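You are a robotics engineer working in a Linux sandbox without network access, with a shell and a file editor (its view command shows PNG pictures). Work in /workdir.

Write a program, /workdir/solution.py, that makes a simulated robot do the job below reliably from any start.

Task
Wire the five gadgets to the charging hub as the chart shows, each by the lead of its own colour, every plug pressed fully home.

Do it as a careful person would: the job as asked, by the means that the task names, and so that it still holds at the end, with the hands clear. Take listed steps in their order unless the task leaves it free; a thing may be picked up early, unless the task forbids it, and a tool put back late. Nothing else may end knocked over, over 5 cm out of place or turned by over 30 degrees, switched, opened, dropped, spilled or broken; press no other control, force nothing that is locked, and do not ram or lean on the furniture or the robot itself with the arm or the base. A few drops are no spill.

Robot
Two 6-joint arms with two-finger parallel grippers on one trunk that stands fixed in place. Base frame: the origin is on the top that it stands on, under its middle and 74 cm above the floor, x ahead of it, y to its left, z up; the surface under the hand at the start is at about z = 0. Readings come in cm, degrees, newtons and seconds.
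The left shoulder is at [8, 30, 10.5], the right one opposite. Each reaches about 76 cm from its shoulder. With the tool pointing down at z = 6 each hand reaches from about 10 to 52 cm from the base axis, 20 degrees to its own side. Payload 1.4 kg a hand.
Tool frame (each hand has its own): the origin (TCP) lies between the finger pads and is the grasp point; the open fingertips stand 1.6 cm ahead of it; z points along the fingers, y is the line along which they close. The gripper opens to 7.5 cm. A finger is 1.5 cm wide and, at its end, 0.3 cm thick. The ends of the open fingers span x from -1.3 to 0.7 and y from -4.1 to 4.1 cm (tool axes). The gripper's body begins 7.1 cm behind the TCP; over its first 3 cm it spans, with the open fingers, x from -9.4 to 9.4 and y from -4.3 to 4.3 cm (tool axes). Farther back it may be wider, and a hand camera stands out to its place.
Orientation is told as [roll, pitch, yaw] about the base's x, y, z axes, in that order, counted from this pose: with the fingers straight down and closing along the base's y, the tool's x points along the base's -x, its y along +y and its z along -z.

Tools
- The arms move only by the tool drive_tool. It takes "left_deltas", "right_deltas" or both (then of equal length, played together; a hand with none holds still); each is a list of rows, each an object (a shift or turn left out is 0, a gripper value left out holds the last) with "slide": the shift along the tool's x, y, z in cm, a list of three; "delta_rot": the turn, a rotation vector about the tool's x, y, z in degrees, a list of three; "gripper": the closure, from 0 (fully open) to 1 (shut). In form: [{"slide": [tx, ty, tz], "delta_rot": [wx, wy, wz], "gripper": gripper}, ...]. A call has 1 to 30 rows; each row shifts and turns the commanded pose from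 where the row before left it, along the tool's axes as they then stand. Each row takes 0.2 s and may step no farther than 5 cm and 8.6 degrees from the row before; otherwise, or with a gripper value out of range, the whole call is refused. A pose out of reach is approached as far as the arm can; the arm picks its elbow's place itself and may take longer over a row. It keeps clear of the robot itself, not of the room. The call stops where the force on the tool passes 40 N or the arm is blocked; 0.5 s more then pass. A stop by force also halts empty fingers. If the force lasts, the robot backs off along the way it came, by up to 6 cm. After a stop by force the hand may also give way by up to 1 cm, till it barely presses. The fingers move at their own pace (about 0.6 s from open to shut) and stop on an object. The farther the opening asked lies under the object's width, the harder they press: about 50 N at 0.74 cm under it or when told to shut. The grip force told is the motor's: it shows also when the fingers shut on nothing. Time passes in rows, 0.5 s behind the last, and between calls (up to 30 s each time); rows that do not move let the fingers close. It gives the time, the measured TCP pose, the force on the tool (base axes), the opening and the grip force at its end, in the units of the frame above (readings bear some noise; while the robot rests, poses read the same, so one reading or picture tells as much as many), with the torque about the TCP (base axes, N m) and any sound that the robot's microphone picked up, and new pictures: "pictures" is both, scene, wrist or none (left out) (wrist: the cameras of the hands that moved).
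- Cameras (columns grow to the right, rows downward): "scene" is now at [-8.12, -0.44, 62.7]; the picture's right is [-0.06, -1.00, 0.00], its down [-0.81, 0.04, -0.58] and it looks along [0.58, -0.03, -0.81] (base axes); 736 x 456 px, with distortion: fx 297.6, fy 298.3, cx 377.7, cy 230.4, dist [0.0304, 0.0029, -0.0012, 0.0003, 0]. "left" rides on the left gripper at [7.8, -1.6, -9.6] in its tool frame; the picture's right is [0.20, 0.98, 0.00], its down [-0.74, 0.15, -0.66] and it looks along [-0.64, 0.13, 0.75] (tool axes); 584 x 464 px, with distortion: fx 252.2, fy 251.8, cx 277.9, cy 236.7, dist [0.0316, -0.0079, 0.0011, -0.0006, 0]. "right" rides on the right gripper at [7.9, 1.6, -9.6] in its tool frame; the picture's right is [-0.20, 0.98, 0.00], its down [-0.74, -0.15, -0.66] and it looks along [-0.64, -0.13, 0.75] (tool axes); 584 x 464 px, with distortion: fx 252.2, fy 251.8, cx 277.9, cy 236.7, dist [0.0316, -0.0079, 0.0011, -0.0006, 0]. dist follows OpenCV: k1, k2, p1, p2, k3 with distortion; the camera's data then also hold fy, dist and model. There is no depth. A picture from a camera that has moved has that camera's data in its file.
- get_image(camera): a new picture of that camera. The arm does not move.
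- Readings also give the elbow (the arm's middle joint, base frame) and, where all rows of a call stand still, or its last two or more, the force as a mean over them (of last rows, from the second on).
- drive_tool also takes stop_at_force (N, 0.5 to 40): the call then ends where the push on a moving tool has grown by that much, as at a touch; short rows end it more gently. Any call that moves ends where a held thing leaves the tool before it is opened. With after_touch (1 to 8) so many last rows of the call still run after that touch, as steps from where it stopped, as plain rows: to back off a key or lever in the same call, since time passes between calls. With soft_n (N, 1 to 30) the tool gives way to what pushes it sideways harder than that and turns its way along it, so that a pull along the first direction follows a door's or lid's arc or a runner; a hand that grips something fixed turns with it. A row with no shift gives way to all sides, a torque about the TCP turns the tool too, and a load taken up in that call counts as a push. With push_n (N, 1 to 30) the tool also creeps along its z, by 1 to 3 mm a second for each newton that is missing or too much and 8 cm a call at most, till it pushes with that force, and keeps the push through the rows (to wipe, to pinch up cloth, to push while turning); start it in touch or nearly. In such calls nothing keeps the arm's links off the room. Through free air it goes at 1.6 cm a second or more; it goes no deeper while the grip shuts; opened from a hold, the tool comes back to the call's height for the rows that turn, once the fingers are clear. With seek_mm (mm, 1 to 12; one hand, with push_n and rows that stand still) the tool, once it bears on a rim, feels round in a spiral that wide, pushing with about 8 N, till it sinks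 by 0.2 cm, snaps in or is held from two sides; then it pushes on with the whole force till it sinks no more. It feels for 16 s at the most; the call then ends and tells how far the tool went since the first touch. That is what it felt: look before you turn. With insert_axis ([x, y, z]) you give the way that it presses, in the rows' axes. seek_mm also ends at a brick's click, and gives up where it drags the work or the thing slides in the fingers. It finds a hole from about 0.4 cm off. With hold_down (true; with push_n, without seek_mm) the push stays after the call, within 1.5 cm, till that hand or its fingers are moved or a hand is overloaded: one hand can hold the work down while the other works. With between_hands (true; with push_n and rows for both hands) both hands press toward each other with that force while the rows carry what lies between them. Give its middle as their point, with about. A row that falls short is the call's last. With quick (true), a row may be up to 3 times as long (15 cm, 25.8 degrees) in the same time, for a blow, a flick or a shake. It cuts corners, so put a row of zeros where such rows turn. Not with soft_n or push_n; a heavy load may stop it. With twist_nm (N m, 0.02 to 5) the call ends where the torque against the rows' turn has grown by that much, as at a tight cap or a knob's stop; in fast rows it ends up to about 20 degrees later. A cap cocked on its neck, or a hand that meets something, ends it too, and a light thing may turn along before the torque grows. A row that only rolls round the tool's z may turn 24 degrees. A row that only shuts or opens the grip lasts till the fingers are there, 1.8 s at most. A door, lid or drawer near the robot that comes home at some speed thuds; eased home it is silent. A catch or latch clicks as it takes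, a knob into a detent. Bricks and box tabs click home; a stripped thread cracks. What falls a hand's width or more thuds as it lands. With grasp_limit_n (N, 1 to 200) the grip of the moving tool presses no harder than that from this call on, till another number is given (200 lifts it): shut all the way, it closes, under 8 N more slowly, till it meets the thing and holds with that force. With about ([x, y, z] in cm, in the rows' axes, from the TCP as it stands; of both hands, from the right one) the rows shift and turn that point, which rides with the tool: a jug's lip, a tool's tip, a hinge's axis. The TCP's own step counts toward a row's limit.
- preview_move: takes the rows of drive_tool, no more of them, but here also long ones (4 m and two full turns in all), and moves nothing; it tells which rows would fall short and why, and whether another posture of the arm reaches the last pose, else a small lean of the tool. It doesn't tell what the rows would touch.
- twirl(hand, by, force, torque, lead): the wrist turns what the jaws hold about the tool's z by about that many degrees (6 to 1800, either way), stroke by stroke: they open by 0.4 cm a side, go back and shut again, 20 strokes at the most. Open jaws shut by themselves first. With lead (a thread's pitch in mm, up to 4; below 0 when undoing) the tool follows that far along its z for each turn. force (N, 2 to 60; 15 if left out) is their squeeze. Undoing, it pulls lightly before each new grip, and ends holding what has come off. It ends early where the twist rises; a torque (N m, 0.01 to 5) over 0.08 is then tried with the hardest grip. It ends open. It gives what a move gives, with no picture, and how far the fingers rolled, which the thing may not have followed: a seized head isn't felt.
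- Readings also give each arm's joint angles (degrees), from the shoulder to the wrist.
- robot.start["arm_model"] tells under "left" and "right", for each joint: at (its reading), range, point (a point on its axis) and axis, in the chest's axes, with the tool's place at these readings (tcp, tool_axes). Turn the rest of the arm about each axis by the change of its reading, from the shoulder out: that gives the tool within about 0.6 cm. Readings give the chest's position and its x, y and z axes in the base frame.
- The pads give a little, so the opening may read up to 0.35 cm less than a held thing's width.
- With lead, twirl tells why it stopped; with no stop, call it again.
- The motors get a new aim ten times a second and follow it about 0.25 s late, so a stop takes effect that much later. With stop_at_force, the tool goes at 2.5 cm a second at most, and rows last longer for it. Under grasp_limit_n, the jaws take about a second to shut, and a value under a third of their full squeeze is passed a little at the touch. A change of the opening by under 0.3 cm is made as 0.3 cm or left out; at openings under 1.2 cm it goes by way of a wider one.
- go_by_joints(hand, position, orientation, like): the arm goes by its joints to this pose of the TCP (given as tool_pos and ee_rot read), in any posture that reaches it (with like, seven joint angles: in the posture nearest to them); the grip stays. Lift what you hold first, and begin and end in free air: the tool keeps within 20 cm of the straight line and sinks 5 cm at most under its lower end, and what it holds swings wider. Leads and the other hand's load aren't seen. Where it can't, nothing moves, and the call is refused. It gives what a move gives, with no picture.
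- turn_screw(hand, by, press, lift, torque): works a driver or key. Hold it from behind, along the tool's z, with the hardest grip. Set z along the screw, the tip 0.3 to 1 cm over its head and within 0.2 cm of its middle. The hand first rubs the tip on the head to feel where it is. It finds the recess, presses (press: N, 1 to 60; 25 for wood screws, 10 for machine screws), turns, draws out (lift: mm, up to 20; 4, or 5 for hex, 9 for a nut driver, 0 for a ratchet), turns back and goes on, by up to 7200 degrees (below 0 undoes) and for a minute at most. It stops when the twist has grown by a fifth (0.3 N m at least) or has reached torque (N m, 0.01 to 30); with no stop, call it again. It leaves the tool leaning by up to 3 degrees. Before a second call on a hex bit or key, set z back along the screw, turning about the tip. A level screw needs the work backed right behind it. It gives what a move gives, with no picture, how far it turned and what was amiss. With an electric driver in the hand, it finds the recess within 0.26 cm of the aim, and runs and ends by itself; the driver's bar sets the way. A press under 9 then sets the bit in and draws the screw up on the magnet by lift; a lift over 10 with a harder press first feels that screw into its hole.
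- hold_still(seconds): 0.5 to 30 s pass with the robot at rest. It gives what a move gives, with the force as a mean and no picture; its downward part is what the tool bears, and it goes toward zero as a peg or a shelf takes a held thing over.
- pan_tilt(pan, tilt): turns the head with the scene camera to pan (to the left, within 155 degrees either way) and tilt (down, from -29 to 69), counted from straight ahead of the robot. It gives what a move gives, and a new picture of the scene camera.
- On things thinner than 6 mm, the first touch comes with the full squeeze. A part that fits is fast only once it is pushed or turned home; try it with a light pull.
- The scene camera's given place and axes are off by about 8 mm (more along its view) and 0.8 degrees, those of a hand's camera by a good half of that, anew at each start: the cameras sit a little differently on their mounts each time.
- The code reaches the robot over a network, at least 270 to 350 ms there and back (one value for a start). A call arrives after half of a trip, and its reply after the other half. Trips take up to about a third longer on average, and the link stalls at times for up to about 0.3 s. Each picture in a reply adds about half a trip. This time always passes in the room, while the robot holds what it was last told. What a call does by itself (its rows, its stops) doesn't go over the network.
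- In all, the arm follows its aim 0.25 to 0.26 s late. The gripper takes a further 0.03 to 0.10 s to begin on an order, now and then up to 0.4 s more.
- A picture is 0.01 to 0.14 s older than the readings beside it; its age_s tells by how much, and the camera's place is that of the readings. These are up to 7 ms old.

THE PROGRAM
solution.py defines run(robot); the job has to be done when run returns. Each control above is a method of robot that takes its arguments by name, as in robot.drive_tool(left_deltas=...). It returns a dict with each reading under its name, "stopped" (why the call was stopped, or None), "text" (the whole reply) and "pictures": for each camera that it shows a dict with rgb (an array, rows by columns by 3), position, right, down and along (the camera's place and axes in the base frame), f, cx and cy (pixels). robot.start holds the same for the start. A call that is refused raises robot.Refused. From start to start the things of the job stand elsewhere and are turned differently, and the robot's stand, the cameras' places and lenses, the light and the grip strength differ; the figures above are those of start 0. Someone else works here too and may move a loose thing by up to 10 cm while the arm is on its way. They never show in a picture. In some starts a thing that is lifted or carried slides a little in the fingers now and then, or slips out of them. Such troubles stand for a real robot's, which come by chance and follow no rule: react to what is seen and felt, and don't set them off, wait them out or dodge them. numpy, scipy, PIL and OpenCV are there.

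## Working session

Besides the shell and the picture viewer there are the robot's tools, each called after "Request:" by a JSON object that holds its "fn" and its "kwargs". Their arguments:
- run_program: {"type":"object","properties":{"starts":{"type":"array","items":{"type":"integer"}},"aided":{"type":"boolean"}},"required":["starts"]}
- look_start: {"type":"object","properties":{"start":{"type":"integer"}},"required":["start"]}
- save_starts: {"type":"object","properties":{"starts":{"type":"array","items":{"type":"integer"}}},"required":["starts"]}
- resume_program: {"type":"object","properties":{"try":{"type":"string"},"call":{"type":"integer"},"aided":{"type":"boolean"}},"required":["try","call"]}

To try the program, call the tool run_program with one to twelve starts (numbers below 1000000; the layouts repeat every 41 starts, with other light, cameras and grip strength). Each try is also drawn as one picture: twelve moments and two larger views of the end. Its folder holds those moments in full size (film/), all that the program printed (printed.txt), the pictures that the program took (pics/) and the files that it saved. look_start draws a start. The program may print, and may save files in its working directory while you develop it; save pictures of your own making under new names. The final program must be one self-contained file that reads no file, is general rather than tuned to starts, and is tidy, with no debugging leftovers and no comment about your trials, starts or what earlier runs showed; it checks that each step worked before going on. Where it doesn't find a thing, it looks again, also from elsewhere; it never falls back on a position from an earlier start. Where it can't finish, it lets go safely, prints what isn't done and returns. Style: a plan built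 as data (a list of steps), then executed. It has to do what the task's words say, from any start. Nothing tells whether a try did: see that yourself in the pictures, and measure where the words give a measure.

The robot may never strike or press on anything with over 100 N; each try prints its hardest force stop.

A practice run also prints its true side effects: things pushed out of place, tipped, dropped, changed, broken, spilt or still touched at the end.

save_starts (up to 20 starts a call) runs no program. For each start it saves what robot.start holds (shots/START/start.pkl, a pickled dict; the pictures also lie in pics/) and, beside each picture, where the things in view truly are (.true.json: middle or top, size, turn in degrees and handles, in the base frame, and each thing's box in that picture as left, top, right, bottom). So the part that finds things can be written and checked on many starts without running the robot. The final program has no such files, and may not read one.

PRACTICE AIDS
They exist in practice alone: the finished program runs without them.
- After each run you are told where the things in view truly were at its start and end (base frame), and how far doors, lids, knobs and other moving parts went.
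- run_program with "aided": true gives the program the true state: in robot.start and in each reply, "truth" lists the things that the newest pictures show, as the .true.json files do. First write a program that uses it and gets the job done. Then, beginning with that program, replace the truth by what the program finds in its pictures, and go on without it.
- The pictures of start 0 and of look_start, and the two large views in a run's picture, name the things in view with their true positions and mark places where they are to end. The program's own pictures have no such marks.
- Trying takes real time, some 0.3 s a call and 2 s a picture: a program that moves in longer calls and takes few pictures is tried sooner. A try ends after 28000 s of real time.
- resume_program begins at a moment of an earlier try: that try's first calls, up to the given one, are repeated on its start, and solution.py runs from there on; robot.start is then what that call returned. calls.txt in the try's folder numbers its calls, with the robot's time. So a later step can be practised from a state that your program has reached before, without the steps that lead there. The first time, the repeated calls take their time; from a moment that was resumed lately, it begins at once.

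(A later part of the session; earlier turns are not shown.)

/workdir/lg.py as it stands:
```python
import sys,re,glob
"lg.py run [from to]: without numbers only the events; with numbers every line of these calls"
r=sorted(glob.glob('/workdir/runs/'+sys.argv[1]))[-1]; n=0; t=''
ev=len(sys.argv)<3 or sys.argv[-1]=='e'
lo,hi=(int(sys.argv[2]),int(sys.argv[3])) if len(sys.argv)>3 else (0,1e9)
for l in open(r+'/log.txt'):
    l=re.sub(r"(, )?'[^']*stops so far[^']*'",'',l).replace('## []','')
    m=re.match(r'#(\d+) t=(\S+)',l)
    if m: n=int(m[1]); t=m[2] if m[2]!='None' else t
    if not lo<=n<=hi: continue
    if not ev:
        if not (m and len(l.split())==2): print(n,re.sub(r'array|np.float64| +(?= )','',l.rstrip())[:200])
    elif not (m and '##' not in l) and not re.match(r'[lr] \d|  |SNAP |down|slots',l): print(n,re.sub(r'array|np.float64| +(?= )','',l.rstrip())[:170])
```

```bash
cd /workdir && cat parts/p8b_plugs.py parts/p9_run.py
```

```text
# ---------------------------------------------------------------- plugging in

FIRM_TILT = 55  # a flatter hand presses harder for the same load on the wrist
FEEL = 2.5
WRIST_LAG = 27.0  # the robot takes an arm for blocked when a joint lags much more than this
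SEARCH = ((0, 0), (0, 0), (0, -0.3), (0, 0.3), (0.3, 0), (-0.3, 0), (0, -0.6), (0, 0.6), (0, 0))


class Fitting:
    """A plug in the hand before its socket."""

    def __init__(self, station, arm, colour, end, tilt):
        self.station, self.arm, self.colour = station, arm, colour
        self.shape = plug_shape(colour, end)
        self.body, self.pose, self.socket = station.socket(colour, end)
        self.heading = self.pose[2]
        self.held = held_as_planned(self.shape, tilt)
        self.bias = np.zeros(2)  # by how much the tip comes to rest beside its aim
        self.snaps_before = station.snaps

    @property
    def plug(self):
        position, axes = self.arm.pose
        return position + axes @ self.held[0], axes @ self.held[1]

    @property
    def tip(self):
        """Where the metal tip is from the socket's mouth: inward, to the left and up."""
        place, axes = self.plug
        return (place + self.shape.tip * axes[:, 0] - self.socket) @ rz(self.heading)

    @property
    def snapped(self):
        return self.station.snaps > self.snaps_before

    @property
    def gives_way(self):
        """Whether the tip has gone deeper than the socket is, so that the gadget must be sliding."""
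        return self.tip[0] > self.shape.tip + 1.2

    @property
    def lookout(self):
        return self.tool(self.shape.tip - STAND_OFF, (0, LOOK_RISE))

    def tool(self, depth, offset=(0, 0)):
        return facing(self.socket, self.heading, self.held, self.shape.tip - depth, *offset)

    def command(self, depth, offset, force):
        """The joint command that puts the tip there and pushes straight inward with this force."""
        q = self.arm.model.joints(*self.tool(depth, offset - self.bias))
        if q is None:
            raise Trouble(f"the {self.arm.hand} arm cannot reach the socket")
        return q + self.arm.middle_lead + self.arm.model.lead_for_force(q, force * along(self.heading), self.held[0])

    def check_grip(self):
        if abs(self.arm.opening + 0.1 - self.shape.width) > 0.25:
            raise Trouble(f"the {self.colour} plug has slipped")

    def allow_for_droop(self, droop):
        """Takes it that the tip hangs so much lower than the handle's rear, as far as a flatter hand can make up for it."""
        place, axes = self.held
        pitch = np.clip(np.degrees(droop / (self.shape.length + self.shape.tip)), 0, max(FIRM_TILT - tilt_of(axes.T), 0))
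        self.held = place + self.shape.length * axes @ (ry(pitch)[:, 0] - along(0)), axes @ ry(pitch)

    def see_plug(self):
        """Finds the handle's rear between the fingers.  If it is high, the cord had lifted it while the nose lay on the table."""
        self.check_grip()
        view, _ = self.arm.look()
        shift, fit = find_held(view, colour_shares(view, self.socket - [10, 0, 0], 12), self.colour, self.shape, self.plug)
        if fit > 0.35:
            self.held = self.held[0] + self.held[1][:, 1:] @ shift, self.held[1]
            self.allow_for_droop(shift[1] - 0.3)

    def see_socket(self, within):
        """Corrects the socket's place by the lettering round it; False if that is not seen so near its supposed place."""
        view, hidden = self.arm.look()
        place, axes = self.plug
        plugs = [place + block(-3.6, 0, self.shape.width, -0.6, 0.6) @ axes.T, *plugs_in(self.station)]
        shift, fit = find_face(view, hidden | covered(view, plugs, 1), self.body, self.pose)
        note("face", shift, round(float(fit), 2), self.tip)  #DEV
        if fit < 0.45 or np.hypot(*shift[1:]) > within:
            return False
        self.pose, self.socket = self.pose + shift * [1, 1, 0], self.socket + shift * [1, 1, 0]
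        self.socket[2] = SOCKET_HEIGHT + shift[2]
        return True

    def touch(self):
        """Sets the tip on the face just above the socket, which tells how deep the plug sits in the fingers."""
        self.arm.move(*self.tool(-1.5), step=1.5, look=True)
        self.see_socket(0.5)
        self.arm.move(*self.tool(-0.4, (0, 0.45)), step=0.8)
        self.arm.drive([self.command(0, np.array([0, 0.45]), FEEL)], step=0.5)
        for _ in range(3):
            if self.arm.exerted(along(self.heading), self.held[0]) > 0.6 * FEEL:
                break
            self.arm.drive([self.command(self.tip[0] + 0.2, np.array([0, 0.45]), FEEL)], step=0.5)
        self.arm.drive([self.command(self.tip[0], np.array([0, 0.55]), FEEL)], step=0.5, look=True)
        self.see_socket(0.4)
        note("touch", self.tip, self.arm.force)  #DEV
        if abs(self.tip[0]) > 1.3:
            raise Trouble(f"the {self.colour} plug does not meet the {self.body.name} where it should")
        self.held = self.held[0] - self.tip[0] * self.held[1][:, 0], self.held[1]

    def find_mouth(self):
        """Rubs the tip over the face in shrinking circles till it sinks in or no longer follows the circles' centre."""
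        last_aim, last_tip = np.zeros(2), np.full(2, np.inf)
        for centre in np.array(SEARCH, float):
            circles = [centre + radius * along(60 * k)[:2] for k, radius in enumerate(np.linspace(0.9, 0.25, 24))]
            self.arm.drive([self.command(0, offset, FEEL) for offset in (*circles, centre)], step=0)
            note("spiral", centre, self.bias, self.tip, self.arm.force)  #DEV
            caught = distance(centre - self.bias, last_aim) > 0.25 and distance(self.tip[1:], last_tip) < 0.08
            if self.tip[0] > 0.1 or caught:
                return
            last_aim, last_tip = centre - self.bias, self.tip[1:]
            self.bias += 0.8 * (self.tip[1:] - centre)

    def straighten(self, leeway):
        """A tip that enters the mouth only with the handle held high droops: the hand turns about it till the plug is level."""
        if self.tip[2] > leeway + 0.15:
            self.allow_for_droop(self.tip[2] - leeway)
            self.arm.drive([self.command(self.tip[0], self.tip[1:], FEEL)], step=0.6)
            note("straightened", tilt_of(self.held[1].T), self.tip)  #DEV

    def press(self):
        """Presses harder and harder, with a wiggle against jamming, till the plug snaps home."""
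        per_newton = abs(self.arm.model.lead_for_force(self.arm.q, along(self.heading), self.held[0])).max()
        hardest = min((WRIST_LAG - 1) / per_newton, 28)
        centre, last = 0.5 * self.tip[1:], FEEL
        for force in (11, 17, hardest, hardest):
            depth = self.tip[0] + 0.02 * (force - last) + 0.1
            self.arm.drive([self.command(depth, centre + 0.5 * along(60 * k)[:2], min(last + 1.5 * k, force))
                            for k in range(12)] + [self.command(depth, centre, force)], step=0)
            note("press", round(force, 1), self.tip, self.arm.force, self.snapped)  #DEV
            last = force
            if self.snapped or self.gives_way:
                break
        self.arm.drive([self.command(self.tip[0] - 0.025 * last, centre, FEEL)], step=2.0)
        note("eased", self.tip, self.arm.force)  #DEV

    def regrip(self, tilt):
        """Takes a plug that sticks in its socket anew, with more of the fingers on it."""
        depth, offset = self.tip[0], self.tip[1:]
        self.arm.drive([self.command(depth, offset + self.bias, 0)], opening=self.shape.width + 0.8, still=2)
        axes = aim(0, tilt)
        self.held = (np.array([1.75, 0, 0.9]) + axes @ FINGER_HEEL) @ axes, axes.T
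        self.arm.settle(*self.tool(depth, offset), within=0.12, step=1.0)
        self.arm.shut()
        self.check_grip()

    def seat(self):
        """Presses the plug home.  One that sticks is taken anew: steeply if it has to be levelled, else with a flatter hand."""
        self.straighten(0.2)
        self.press()
        for _ in range(2):
            if self.snapped or self.gives_way or self.tip[0] < 0.2:
                break
            self.regrip(PLUG_TILT if self.tip[2] > 0.25 else FIRM_TILT)
            self.straighten(-0.15)
            self.press()

    def withdraw(self):
        """Wiggles the plug out and backs off.  Gives False if it stays stuck."""
        for force in (-8, -14, -20) if self.tip[0] > 0.2 else (0,):
            centre, depth = self.tip[1:], self.tip[0]
            self.arm.drive([self.command(depth - 0.1 * k, centre + 0.4 * along(60 * k)[:2], force * k / 8) for k in range(1, 9)], step=0)
            note("pulled", force, self.tip, self.arm.force)  #DEV
            if self.tip[0] < -0.5 or not force:
                self.arm.move(*self.tool(-STAND_OFF), step=1.5)
                return True
        return False

    def release(self):
        self.arm.drive([self.command(self.tip[0], self.tip[1:] + self.bias, 0)], opening=self.shape.width + 1.2, still=3)
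        position, axes = self.arm.pose
        lifted = position + 3 * UP - 0.5 * along(self.heading), axes
        self.arm.follow(self.arm.straight(lifted) + self.arm.straight((position + 7 * UP - 4 * along(self.heading), axes), lifted),
                        step=1.5)


def insert(station, arm, colour, end):
    fitting = Fitting(station, arm, colour, end, tilt_of(arm.pose[1]))
    carry_plug(station, arm, fitting.lookout)
    if not fitting.see_socket(1.4):
        raise Trouble(f"the {fitting.body.name} is no longer where it was")
    arm.move(*viewpoint(arm, fitting.socket, fitting.heading, fitting.held), step=2.0, look=True)
    fitting.see_plug()
    with contextlib.suppress(Trouble):
        fitting.touch()
        fitting.find_mouth()
        fitting.seat()
    if not fitting.snapped:
        if fitting.withdraw():
            raise Trouble(f"the {colour} plug does not go into the {fitting.body.name}")
        station.stuck.append((colour, end))
    station.plugged.append((colour, end))
    fitting.release()


def press_again(station, arm, colour, end):
    """Takes a plug in its socket once more and presses it.  If it is not there, it has to be plugged in anew."""
    fitting = Fitting(station, arm, colour, end, PLUG_TILT)
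    arm.travel(arm.model.joints(*fitting.lookout), station.room(), opening=fitting.shape.width + 1.2, look=True)
    if not fitting.see_socket(1.4):
        raise Trouble(f"the {fitting.body.name} is no longer where it was")
    for rise in (2.5, -0.3):
        arm.settle(*fitting.tool(fitting.shape.tip - 0.4, (0, rise)), within=0.12, step=1.5)
    if fitting.tip[2] > 0.5:
        raise Trouble("something holds the hand up")
    fitting.held = fitting.held[0] + 0.3 * fitting.held[1][:, 2], fitting.held[1]
    arm.shut()
    note("AGAIN", colour, end, arm.opening)  #DEV
    if arm.opening < 0.8:
        station.plugged.remove((colour, end))
    else:
        with contextlib.suppress(Trouble):
            fitting.press()
    fitting.release()


def is_blocked(station, colour, end, pose):
    return pose is None or was_missed(station, colour, pose) or lies_under(station, colour, end, pose)


def make_handy(station, colour, end, pose):
    """Shifts a plug toward where it can be taken from behind, by the gentlest means at hand.  Gives False if there is none."""
    if is_blocked(station, colour, end, pose):
        return tug(station, colour, end)
    return (relay(station, colour, end, pose, (0, 9, -9))
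            or abs(pose[2]) > 100 and relay(station, colour, end, pose, (0, 9, -9), part_way=True)
            or tug(station, colour, end) or relay(station, colour, end, pose, (17, -17)))


def make_ready(station, colour, end):
    """Looks round and, if this socket is out of place or out of reach, stands its gadget or all of them against the rail."""
    survey_plugs(station)
    for colours in ([colour], GADGETS):
        slot = slots(station)[colour]
        moved = astray(station, {colour: slot}) and not stands_at(station, colour, slot, 1.5)
        if moved or not arms_for_socket(station, colour, end):
            with contextlib.suppress(Trouble):
                stand_gadgets(station, colours)
            station.let_go()
            survey_plugs(station)


def connect(station, colour, end):
    """Plugs one end of a lead into its socket; if need be, the plug is first laid where it can be taken from behind."""
    lay_outs = 0 if is_begun(station, colour) or is_arched(station, colour) else 2
    for _ in range(6):
        make_ready(station, colour, end)
        pose, arms = station.loose[colour].get(end), arms_for_socket(station, colour, end)
        if not arms:
            raise Trouble(f"no arm gets at the {end}'s socket for the {colour} lead")
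        arms = [arm for arm in arms if pose is not None and can_take(arm, pose, plug_hold(), station.room(floor=-5), 4)]
        handy = arms and not is_blocked(station, colour, end, pose)
        if pose is not None and lay_outs: note("STATE", colour, pose, bool(handy), round(float(crowding(station, colour, pose, BY_HANDLE, 2.0)), 2), would_kink(station, colour, end, pose), is_crossed(station, colour), station.loose[colour].get(other_end(end)))  #DEV
        if lay_outs and not (handy and lies_well(station, colour, end)) and lay_out(station, colour, end):
            lay_outs -= 1
            continue
        if not handy and make_handy(station, colour, end, pose):
            continue
        if not arms:
            raise Trouble(f"no hand can get at the {colour} plug for the {end}")
        note("TAKE", colour, end, pose, arms[0].hand)  #DEV
        if take_plug(station, arms[0], colour, end, pose, plug_hold()):
            return insert(station, arms[0], colour, end)
        station.on_top = None
        station.on_edge.append((colour, pose))
        plan = plan_relay(station, colour, end, pose, [(arms[0], plug_hold())], stretch=True)
        if lay_outs or not plan:
            station.misses.append((colour, pose))
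            station.let_go()
        else:
            note("STRETCH", plan[3])  #DEV
            lay_down(station, colour, end, *plan)
    raise Trouble(f"the {colour} plug does not lie as it should")


def connect_arched(station):
    """Plugs in the leads that arch over a gadget as they lie.  Once it is down, the arch would roll the plug onto its edge."""
    for colour in GADGETS:
        if not is_begun(station, colour) and is_arched(station, colour):
            stand_gadgets(station, [colour])
            connect(station, colour, "gadget")


def check_plugs(station):
    """Feels for the plugs whose sockets look empty and, while a snap is missing, for the others: first for those that stuck."""
    survey_plugs(station)
    for plug in sorted(station.plugged[::-1], key=lambda plug: plug not in station.stuck):
        for arm in arms_for_socket(station, *plug)[:1 + (plug in station.stuck)]:
            if plug in station.plugged and (is_empty(station, *plug) or not station.all_home):
                try:
                    press_again(station, arm, *plug)
                except Trouble:
                    station.let_go()
                survey_plugs(station)
    if not station.all_home:
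        raise Trouble("a plug has not been heard to snap home")


# ---------------------------------------------------------------- the plan

@dataclass(frozen=True)
class Step:
    title: str
    action: object
    arguments: tuple = ()


PREPARATION = [Step("fold the arms out of the way", Station.fold_arms),
               Step("find the hub", Station.find_hub),
               Step("read the chart", Station.read_chart),
               Step("calibrate the arms", Station.calibrate),
               Step("find the gadgets and the leads", survey_plugs)]
TIDYING = [Step("draw the leads off the gadgets", free_leads),
           Step("plug in the leads that arch over a gadget", connect_arched),
           Step("stand the gadgets against the rail", stand_gadgets)]
CLOSING = [Step("check that every plug is home", check_plugs),
           Step("take the hands clear", survey_plugs)]
ROUNDS = 3
TRIES = 4


def wiring_plan(station):
    """The plugging steps that are still to do: first for a lead that is begun, then for those nearest to the sockets.

    The gadget's plug lies on the sockets' side of its hairpin.  Taking it first opens the hairpin; the other would flip it over.
    """
    def rank(colour):
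        return not is_begun(station, colour), -max((pose[0] for pose in station.loose[colour].values()), default=0)

    return [Step(f"plug the {colour} lead into {target}", connect, (colour, end)) for colour in sorted(GADGETS, key=rank)
            for end, target in (("gadget", f"the {GADGETS[colour].name}"), ("hub", f"port {station.ports[colour]}"))
            if (colour, end) not in station.plugged]


def works(station, step):
    """Runs a step.  After trouble the hands let go and it is tried again."""
    for _ in range(TRIES):
        try:
            note("STEP", step.title)  #DEV
            step.action(station, *step.arguments)
            return True
        except Trouble as trouble:
            print(f"Could not {step.title}: {trouble}.")
            note("TROUBLE", trouble)  #DEV
            station.let_go()
    return False


def wire(station):
    """Runs the wiring plan, which is put in order anew after every step, and again for what is left.  Gives what stays undone."""
    for _ in range(ROUNDS):
        put_off = []
        for step in TIDYING:
            works(station, step)
        while plan := [step for step in wiring_plan(station) if step not in put_off]:
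            if works(station, plan[0]):
                put_off = [step for step in put_off if step.arguments[0] != plan[0].arguments[0]]
            else:
                put_off.append(plan[0])
        undone = [step for step in CLOSING if not works(station, step)] + wiring_plan(station)
        if not undone:
            break
    return undone


def run(robot):
    station = Station(robot)
    if all(works(station, step) for step in PREPARATION):
        undone = [step.title for step in wire(station)]
    else:
        undone = ["wire the gadgets"]
    print("Not done: " + "; ".join(undone) if undone else "All five gadgets are wired to the hub.")
```

```bash
cd /workdir && python3 lg.py 049_start355 392 800 e | grep -v -E "face|spiral|press|held \[|touch|eased" | head -150; cat hv.py; ls runs/049_start355/pics | grep png | tr '\n' ' ' | head -c 2500
```

```text
395 #395 t=995.7 ## ['heard: snap']
398 STEP plug the blue lead into the battery pack
402 STATE blue [36.15 26.42 58.28] True 0.19 False True [31.38 28.22 75.05]
402 LAY blue gadget [ 28.25 10.34 163.28] left 0 {'gadget': ([36.86, 36.23, 1.28]), 'hub': ([35.77, 41.21, 18.05])} 3.4183473953655517
404 cord [0. 0. 0.] -0.0 0.0 1.0 1.0
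410 width 0.32 0.4
411 cord held 0.32 6.9
421 STATE blue [36.84 34.28 13.84] True 0.11 False False [35.73 39.8 7.33]
421 TAKE blue gadget [36.84 34.28 13.84] left
423 close look [36.84 34.28 13.84] [([-0.22, -0.04, -3.02], 1.0, 1.48)]
427 width 1.28 1.4
435 #435 t=1093.2 ## ['heard: snap']
438 STEP plug the blue lead into port 1
442 TAKE blue hub [35.54 39.68 49.46] left
444 close look [35.54 39.68 49.46] [([-0.2, -0.05, 2.89], 1.0, 1.82)]
450 width 1.72 1.8
461 #461 t=1156.4 ## ['heard: snap']
464 STEP plug the yellow lead into the emergency lantern
468 STATE yellow [ 34.54 -41.31 -9.26] True 0.64 True False [ 33.13 -37.76 29.66]
468 TAKE yellow gadget [ 34.54 -41.31 -9.26] right
470 close look [ 34.54 -41.31 -9.26] [([-1.36, 3.51, 49.17], 1.0, 2.28), ([0.44, -0.32, 1.65], 1.0, 1.35)]
476 width 1.1 1.2
501 straightened 55.0 [0.56 0.03 0.09]
504 #504 t=1286.7 ## ['heard: snap']
507 STEP plug the yellow lead into port 2
511 TAKE yellow hub [ 34.96 -34.6 -71.36] right
513 close look [ 34.96 -34.6 -71.36] [([0.17, -0.29, -4.47], 0.53, 1.28)]
518 width 1.68 1.8
527 #527 t=1345.0 ## ['heard: snap']
530 STEP check that every plug is home
548 AGAIN red hub 1.68
559 STEP take the hands clear
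560 STEP draw the leads off the gadgets
560 STEP plug in the leads that arch over a gadget
560 STEP stand the gadgets against the rail
561 CARRY yellow [ 42.89 -19.74 38.47] [ 46.36 -21.53 0. ] right [ 0.64 0.64 -0.42]
563 check_gadget yellow [ 0.27 -0.2 ] 0.79 30552
568 gadget width 6.16 [0.12 0.02 0.08]
569 weight 4.011354367600361 [ 0.06 -0.17 0.96]
570 weight 5.917522321438837 [ 0.01 -0.14 1.24]
571 weight 7.436885209599277 [ 0.01 -0.04 1.55]
583 CARRY green [ 31.36 -15.96 -8.6 ] [ 46.06 -31.41 0. ] right [ 0.88 0.23 -0.42]
585 check_gadget green [ 0.14 -0.22] 0.49 21827
588 gadget width 6.9 [ 0.01 0.1 -0.05]
589 weight 3.5534233625693017 [-0.33 -0.29 0.97]
590 weight 4.700472886625146 [-0.16 -0.17 1.35]
591 weight 4.448676997938461 [0.15 0.04 1.96]
610 TROUBLE a gadget sticks in the right hand
613 STEP stand the gadgets against the rail
617 #617 t=1563.6 pan_tilt scene ## ['heard: thud']
617 CARRY green [ 22.29 -31.27 -38.58] [ 36.06 -29.85 0. ] left [ 0.64 -0.64 -0.42]
619 check_gadget green [-0.6 -0.5] -0.11 31250
619 TROUBLE the mosquito trap is no longer where it was
621 STEP stand the gadgets against the rail
627 CARRY green [ 22.29 -31.27 -38.58] [ 36.06 -31.59 0. ] left [ 0.64 -0.64 -0.42]
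629 check_gadget green [-0.43 -0.79] -0.12 31448
633 gadget width 0.0 [ 0.32 0.22 -0.05]
633 TROUBLE the mosquito trap was missed
636 STEP stand the gadgets against the rail
642 STEP plug the green lead into port 4
645 RELAY green hub [ 27.35 -36.52 -28.73] [ 29.31 -36.52 -30. ] right [-1.4 0. 1.6] [ 0. 0. -1.]
647 close look [ 27.35 -36.52 -28.73] [([-7.08, 2.74, 53.5], 1.0, 2.79)]
647 TROUBLE the green plug lies otherwise than it seemed
649 STEP plug the green lead into port 4
655 RELAY green hub [ 20.26 -33.77 24.78] [ 32.31 -36.77 15. ] right [-1.99 -0.27 1.83] [ 0.34 0.15 -0.93]
657 close look [ 20.26 -33.77 24.78] [([1.25, 5.77, 77.32], 0.83, 2.26), ([2.33, -6.68, -188.09], 0.71, 3.52)]
658 #658 t=1672.8 ## ['stopped in row 9 (right hand): the force on the tool passed its limit at 48 N (the readings are from after the stop); the commanded pose is now the mea
658 TROUBLE the right arm stopped: stopped in row 9 (right hand): the force on the tool passed its limit at 48 N (the readings are from after the stop); the commanded pose is
660 STEP plug the green lead into port 4
666 TROUBLE no hand can get at the green plug for the hub
666 STEP plug the green lead into port 4
669 TROUBLE no hand can get at the green plug for the hub
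669 STEP check that every plug is home
681 AGAIN red hub 1.68
694 STEP take the hands clear
696 STEP draw the leads off the gadgets
696 STEP plug in the leads that arch over a gadget
696 STEP stand the gadgets against the rail
699 STEP plug the green lead into port 4
702 TROUBLE no hand can get at the green plug for the hub
702 STEP plug the green lead into port 4
705 TROUBLE no hand can get at the green plug for the hub
705 STEP plug the green lead into port 4
708 TROUBLE no hand can get at the green plug for the hub
708 STEP plug the green lead into port 4
711 TROUBLE no hand can get at the green plug for the hub
711 STEP check that every plug is home
721 AGAIN red hub 1.68
734 STEP take the hands clear
"hv.py out-cols scale run:call ... : crops of pictures; call may be 'sN' = Nth head picture at/after call N"
from dbg import *
import sys
ims=[];C={}
for a in sys.argv[3:]:
    r,n=a.split(':'); r=r if '_' in r else f'0*_start{r}'; R=C.get(r) or C.setdefault(r,Replay(r))
    if n[0]=='s': n=next((i for i,c in R.pics() if c=='scene' and i>=int(n[1:])),[i for i,c in R.pics() if c=='scene'][-1]); im=cv2.resize(R.img(n)[100:380,130:630],None,fx=1.6,fy=1.6,interpolation=cv2.INTER_CUBIC)
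    else: n=next(i for i,c in R.pics() if i>=int(n)); im=R.img(n).copy()
    cv2.putText(im,f"{a.split(':')[0]}:{n}",(5,20),0,.7,(0,0,255),2); ims.append(im)
mont(ims,'v/a.png',int(sys.argv[1]),float(sys.argv[2]))
000_left.png 000_right.png 000_scene.png 009_scene.png 010_scene.png 011_scene.png 012_scene.png 013_scene.png 014_scene.png 016_left.png 017_left.png 019_left.png 020_left.png 021_left.png 023_left.png 024_left.png 025_left.png 027_left.png 028_left.png 030_left.png 037_right.png 038_right.png 039_right.png 041_right.png 042_right.png 043_right.png 045_right.png 046_right.png 047_right.png 049_right.png 050_right.png 056_scene.png 057_scene.png 060_left.png 071_right.png 078_right.png 088_scene.png 089_scene.png 091_right.png 111_scene.png 113_right.png 119_right.png 120_right.png 121_right.png 125_right.png 136_scene.png 138_right.png 144_right.png 145_right.png 146_right.png 150_right.png 161_scene.png 163_right.png 180_scene.png 182_right.png 201_scene.png 203_right.png 209_right.png 218_scene.png 220_right.png 227_right.png 228_right.png 229_right.png 233_right.png 244_scene.png 246_right.png 258_scene.png 260_right.png 271_scene.png 273_right.png 283_scene.png 285_right.png 299_scene.png 301_left.png 307_left.png 316_scene.png 318_left.png 324_left.png 332_scene.png 334_left.png 339_left.png 347_scene.png 349_right.png 361_scene.png 363_left.png 379_scene.png 381_left.png 397_scene.png 399_left.png 405_left.png 406_left.png 407_left.png 410_left.png 421_scene.png 423_left.png 428_left.png 429_left.png 430_left.png 433_left.png 444_scene.png 446_left.png 463_scene.png 465_left.png 470_left.png 471_left.png 472_left.png 475_left.png 484_scene.png 486_left.png 493_left.png 494_left.png 495_left.png 499_left.png 511_scene.png 513_right.png 520_right.png 521_right.png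 522_right.png 525_right.png 555_scene.png 557_right.png 563_right.png 564_right.png 565_right.png 568_right.png 578_scene.png 580_right.png 586_scene.png 588_left.png 603_scene.png 604_scene.png 605_scene.png 607_right.png 627_scene.png 629_right.png 661_scene.png 663_left.png 669_scene.png 670_scene.png 671_scene.png 673_left.png 684_scene.png 685_scene.png 686_scene.png 687_scene.png 688_scene.png 689_scene.png 691_right.png 697_scene.png 698_scene.png 699_scene.png 701_right.png 708_scene.png 709_scene.png 710_scene.png 711_scene.png 712_scene.png 713_scene.png 714_scene.png 715_scene.png 716_scene.png 718_left.png 736_scene.png 737_scene.png 738_scene.png 739_scene.png 740_scene.png 741_scene.png 742_scene.png 743_scene.png 744_scene.png 745_scene.png 746_scene.png 747_scene.png 748_scene.png 749_scene.png 750_scene.png 751_scene.png 752_scene.png 753_scene.png 754_scene.png 755_scene.pn
```

```bash
cd /workdir && python3 hv.py 3 0.8 049_start355:s129 049_start355:s146 049_start355:s165 049_start355:s181 049_start355:s205 049_start355:s219 049_start355:s232 049_start355:s244 049_start355:s259 049_start355:s275 049_start355:s291 049_start355:s306
```

```text
(no output)
```

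View /workdir/v/a.png

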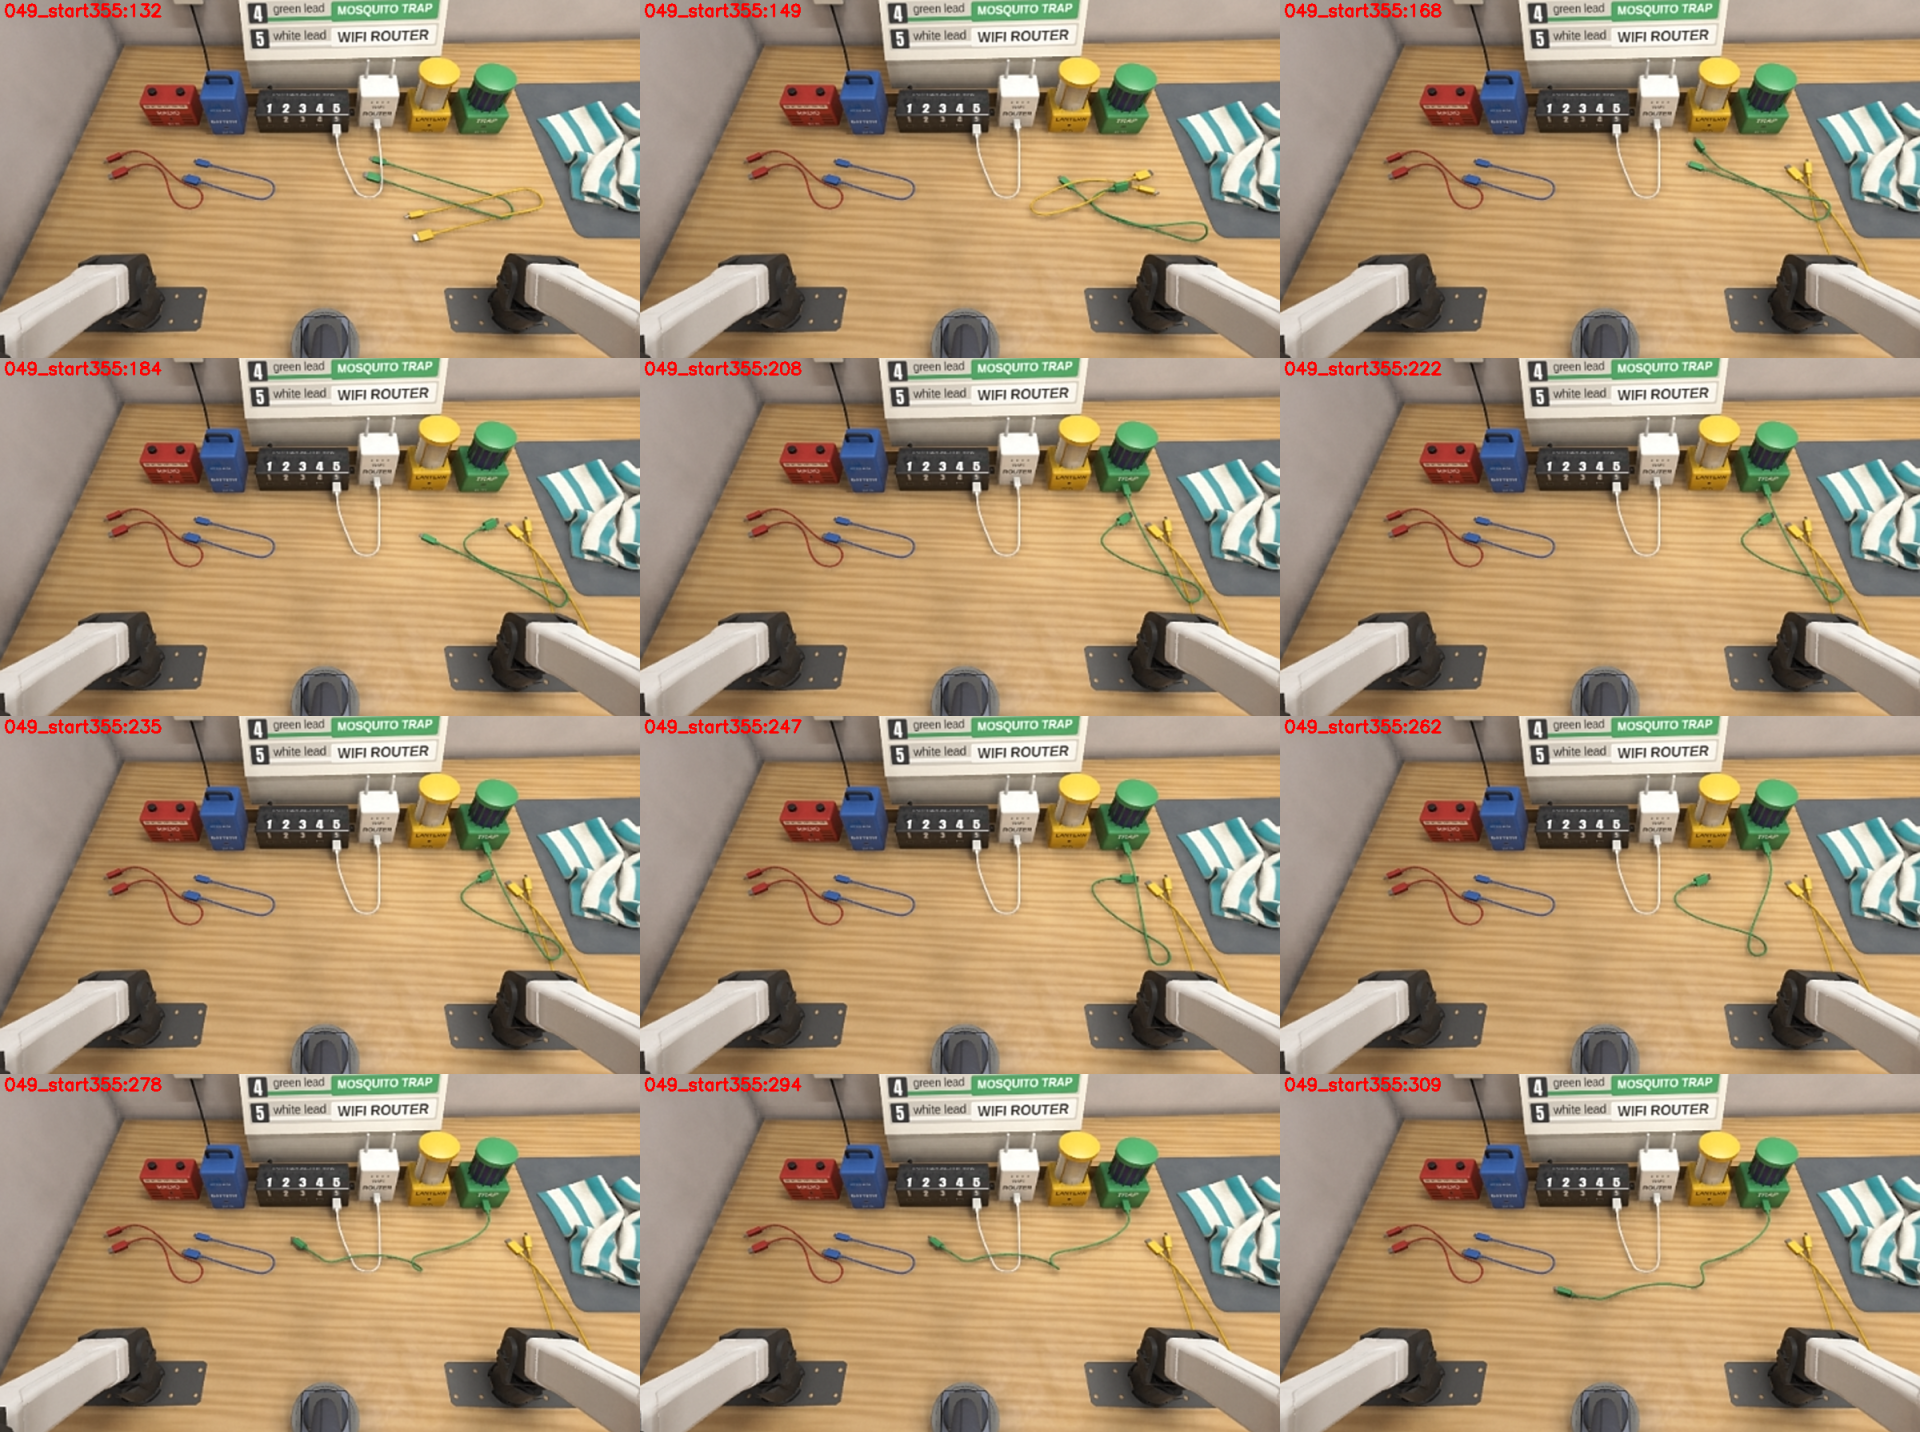

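```bash
cd /workdir && python3 hv.py 3 0.8 049_start355:s320 049_start355:s377 049_start355:s399 049_start355:s418 049_start355:s439 049_start355:s465 049_start355:s508 049_start355:s531 049_start355:s580 049_start355:s614 049_start355:s643 049_start355:s730
```

```text
(no output)
```

View /workdir/v/a.png

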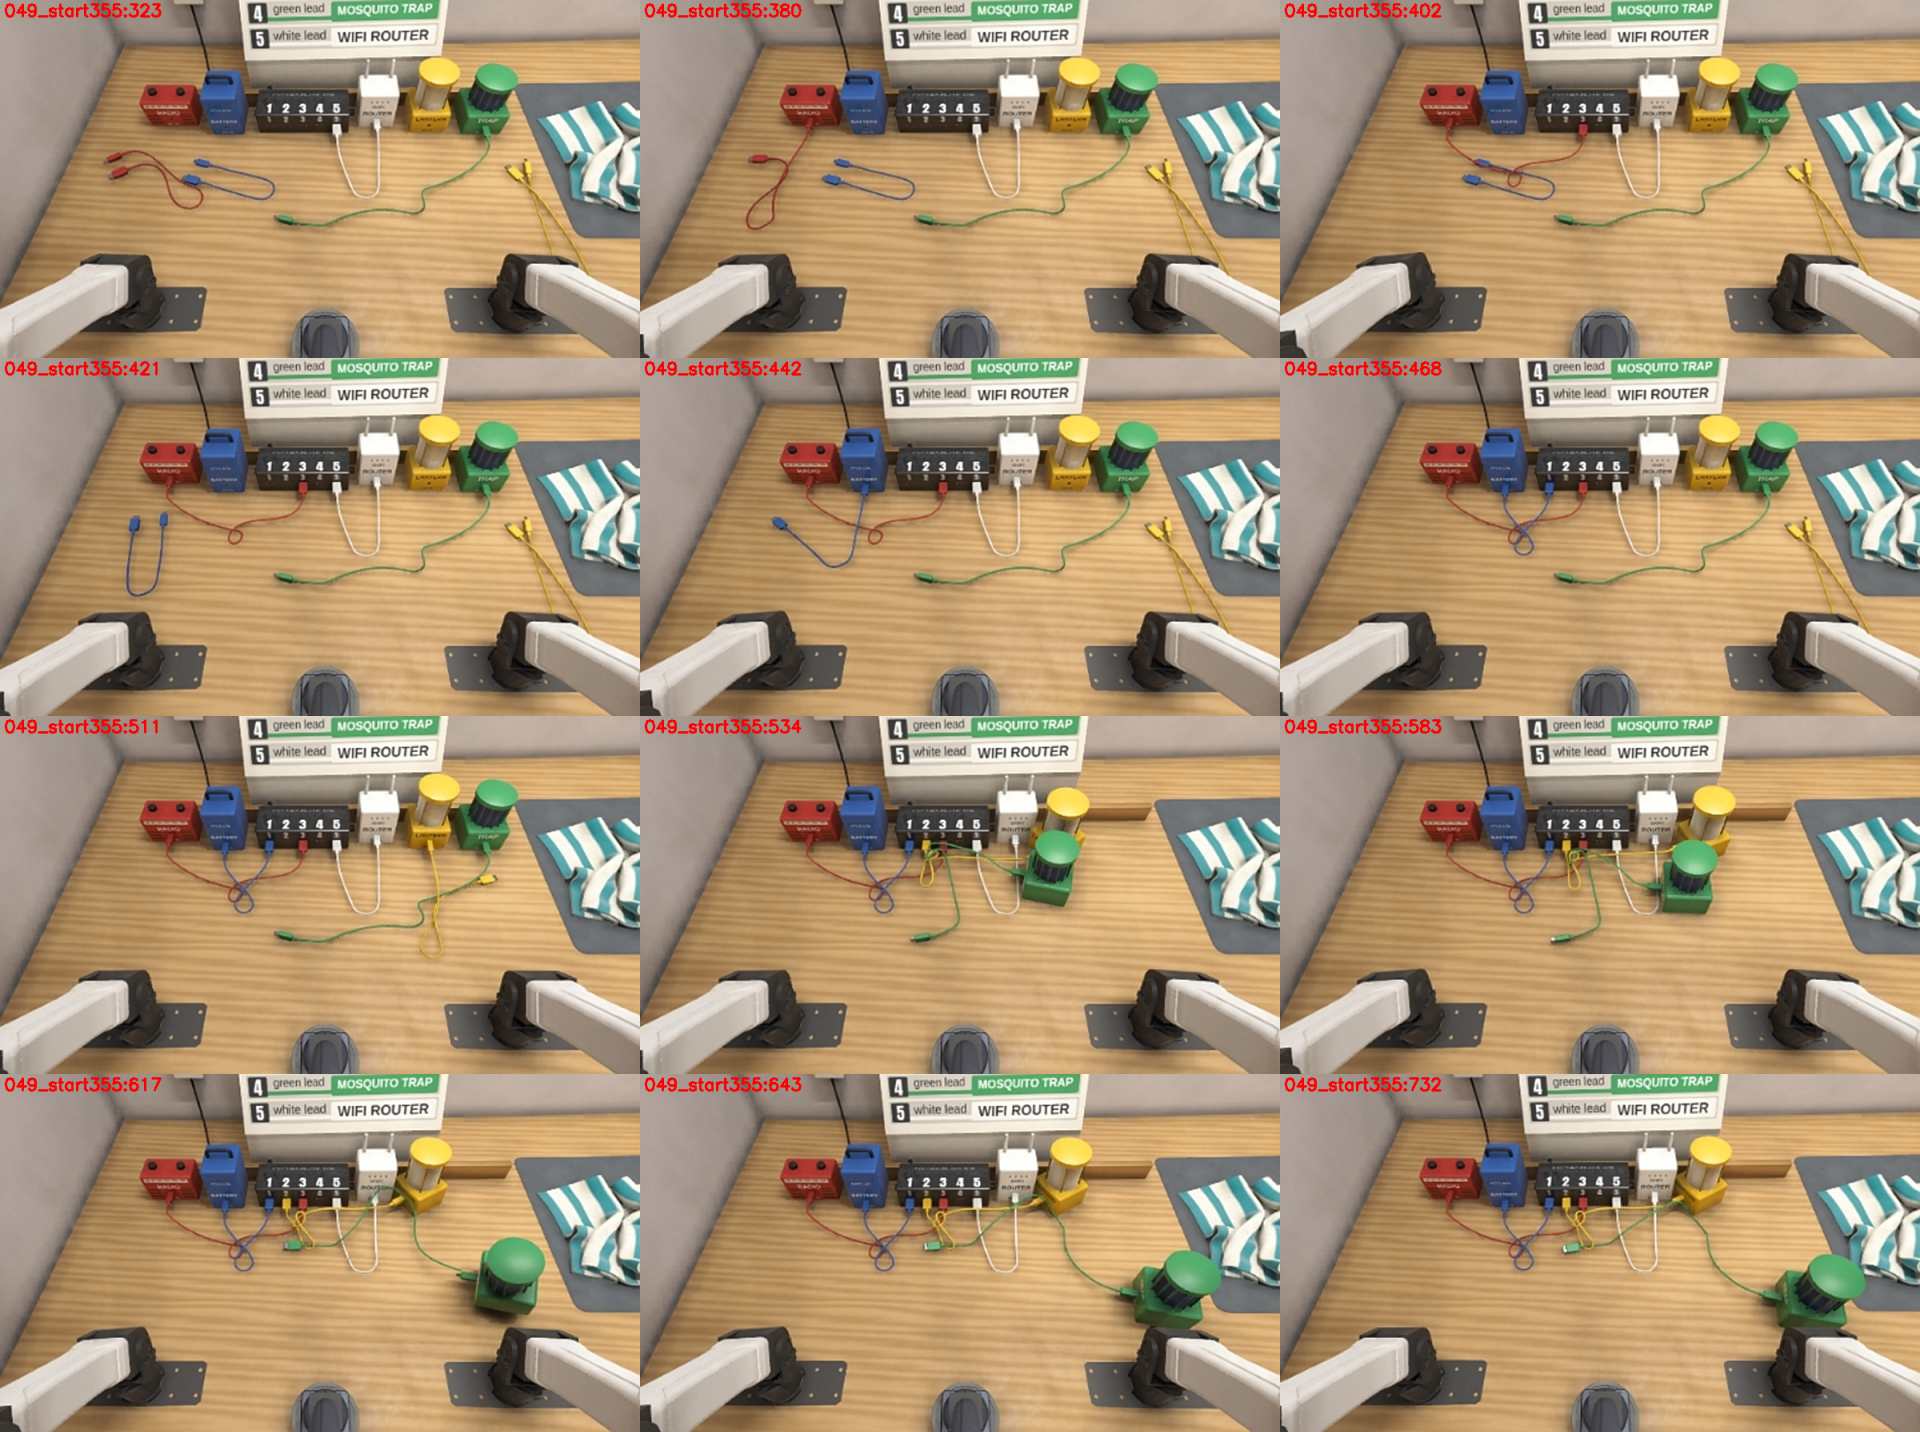

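```bash
cd /workdir && python3 hv.py 3 1.0 049_start355:513 049_start355:519 049_start355:520 049_start355:280 049_start355:296 049_start355:311; python3 lg.py 049_start355 507 530 | cut -c1-220
```

```text
507 r 7 [ 37.46 -22.38 10.86] [-0.2 -0.2 -0.5 -0.1 0.1 -0. ] [ 0.2 -1. -1.4] 2.4
507 STEP plug the yellow lead into port 2
508 r 5 [ 32.35 -29.7 30.31] [-1. 0.7 -0.6 0.2 -0.8 -0.7] [ 0. 1.6 -2.1] 2.4
509 #509 t=1296.1 go_by_joints
510 r 10 [ 26.47 -29.81 61.09] [-1.8 -0.2 -0.1 -0.9 -1.8 0.9] [-0.2 1.5 -2.5] 2.4
510 SNAP 510
511 #511 t=1300.2 pan_tilt scene
511  gadget red [48.46 33.6 -0.24] 0.55 [-0.09 -0.28 1.2 ]
511  gadget blue [47.23 21.22 0.06] 0.7 [0.43 0.18 1.06]
511  gadget white [ 48.27 -11.45 0.39] 0.6 [-0.89 0.01 -1.7 ]
511  gadget yellow [ 47.39 -22.6 -1.01] 0.44 [-0.11 -0.06 6.96]
511  gadget green [ 47.14 -34.23 -0.76] 0.43 [ -0.1 -0.05 -13.23]
511  plugs yellow [([35.0, -34.6, -71.4], 0.72, 1.93), ([28.6, -22.6, -31.1], -0.02, 1.1), ([23.7, -20.7, 158.7], -0.11, 0.85)]
511  plugs green [([21.8, 8.6, 102.1], 0.13, 1.13)]
511 TAKE yellow hub [ 34.96 -34.6 -71.36] right
512 r 10 [ 32.59 -29.97 31.03] [ 0.1 0.5 0.7 0.4 0.1 -0.2] [0.2 0.2 1.1] 2.4
513 #513 t=1309.5 right
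513 r 12 [ 34.45 -32.06 8. ] [ 0. 0.2 0.8 -0.4 0.4 0.1] [-0.6 0.9 1. ] 3.3
513 close look [ 34.96 -34.6 -71.36] [([0.17, -0.29, -4.47], 0.53, 1.28)]
514 r 3 [ 34.38 -32.15 3.15] [ 0.1 0.5 0.4 -0.2 0.5 0.4] [-0.2 -0.8 1.5] 3.3
515 r 1 [ 34.46 -32.18 3.31] [ 0.3 0.5 -0.5 0.2 0.5 0.5] [-2.1 -1.6 -0.4] 3.3
516 r 4 [ 34.48 -32. 1.44] [ 0.2 0.6 0.8 -0.7 0.6 0.3] [-0.7 -1.5 3.4] 3.3
517 r 1 [ 34.44 -32.15 1.4 ] [-0.1 1. 1.2 -1.4 0.6 0.1] [-0.4 3.1 5.5] 3.3
517 down [-0. -0.06 -0.25] [-0.4 3.1 5.5]
518 r 1 [ 34.42 -32.24 1.41] [-0.1 1. 1.1 -1.3 0.3 0.3] [-0.3 0.9 2.4] 1.68
518 width 1.68 1.8
519 #519 t=1321.7 right
519 r 23 [34.18 6.56 9.08] [ 0.8 0.7 -1.3 -3. -1.2 0.3] [-1.3 -4.7 -0.4] 1.68
519 face [-0.17 0.17 0.03] 0.45 [-5.69 -1.7 5.08]
520 #520 t=1324.3 right
520 r 8 [34.65 7.44 5.29] [ 0.2 0.7 -0.9 -1.6 -1.4 0.5] [-2.1 -4.5 -1.7] 1.68
520 held [-0.04 0.18] 0.35 1.0
521 #521 t=1327.6 right
521 r 10 [37.5 7.78 2.95] [ 0.4 -1. 0.4 -3.1 -0. -0. ] [1. 1.2 0.5] 1.68
521 face [ 0.08 -0.04 0.03] 0.55 [-2.21 -0.62 -0.94]
522 r 3 [38.98 8.05 4.13] [-0.2 0.5 -0.8 -2.8 -1.1 -0.2] [-2.7 -4.4 -2. ] 1.68
523 r 5 [39.83 8.04 4.4 ] [-0.4 0.2 -0.8 -3.3 0.8 0. ] [-4.6 -4.4 -0.6] 1.68
524 #524 t=1332.1 right
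524 r 2 [39.82 8.09 4.52] [-0.5 0.3 -0.8 -3.4 0.9 -0. ] [-4.1 -3.5 -0.9] 1.68
524 face [ 0.12 -0.19 0.08] 0.51 [ 0.06 -0.26 0.73]
524 touch [-0.06 -0.07 0.68] [-4.1 -3.5 -0.9]
525 r 25 [40.03 8.04 3.89] [-0.4 -0.1 -0.6 -2.7 0.8 0.2] [-2.6 -1.4 -0.2] 1.7
525 spiral [0. 0.] [0. 0.] [ 0.21 -0.11 0.06] [-2.6 -1.4 -0.2]
526 r 13 [40.58 7.84 4.02] [-2.8 -0.1 -1.9 -8.8 6. 0.1] [-11.6 -3.9 -1.2] 1.68
526 press 11 [ 0.77 -0.33 0.23] [-11.6 -3.9 -1.2] False
527 #527 t=1345.0 ## ['heard: snap']
527 r 13 [41.16 7.69 4.01] [ -4.3 -0.4 -2.5 -13.7 9.7 -0.2] [-17.2 -1.9 0.8] 1.7
527 press 17 [ 1.35 -0.52 0.22] [-17.2 -1.9 0.8] True
528 r 6 [40.71 8. 3.91] [-0.7 -0.1 -0.7 -3.1 0.5 -0. ] [-3.6 -1.4 1.4] 1.7
528 eased [ 0.9 -0.16 0.08] [-3.6 -1.4 1.4]
529 r 4 [40.68 8.43 3.86] [-0.2 -0.4 -0.1 -0.6 -0.5 0. ] [ 0. -1.6 0. ] 3.0
530 r 7 [36.71 8.99 10.83] [ 0.3 -0.9 -0.7 0.4 0.4 0.4] [ 0.7 -1.2 -2.4] 3.0
530 STEP check that every plug is home
```

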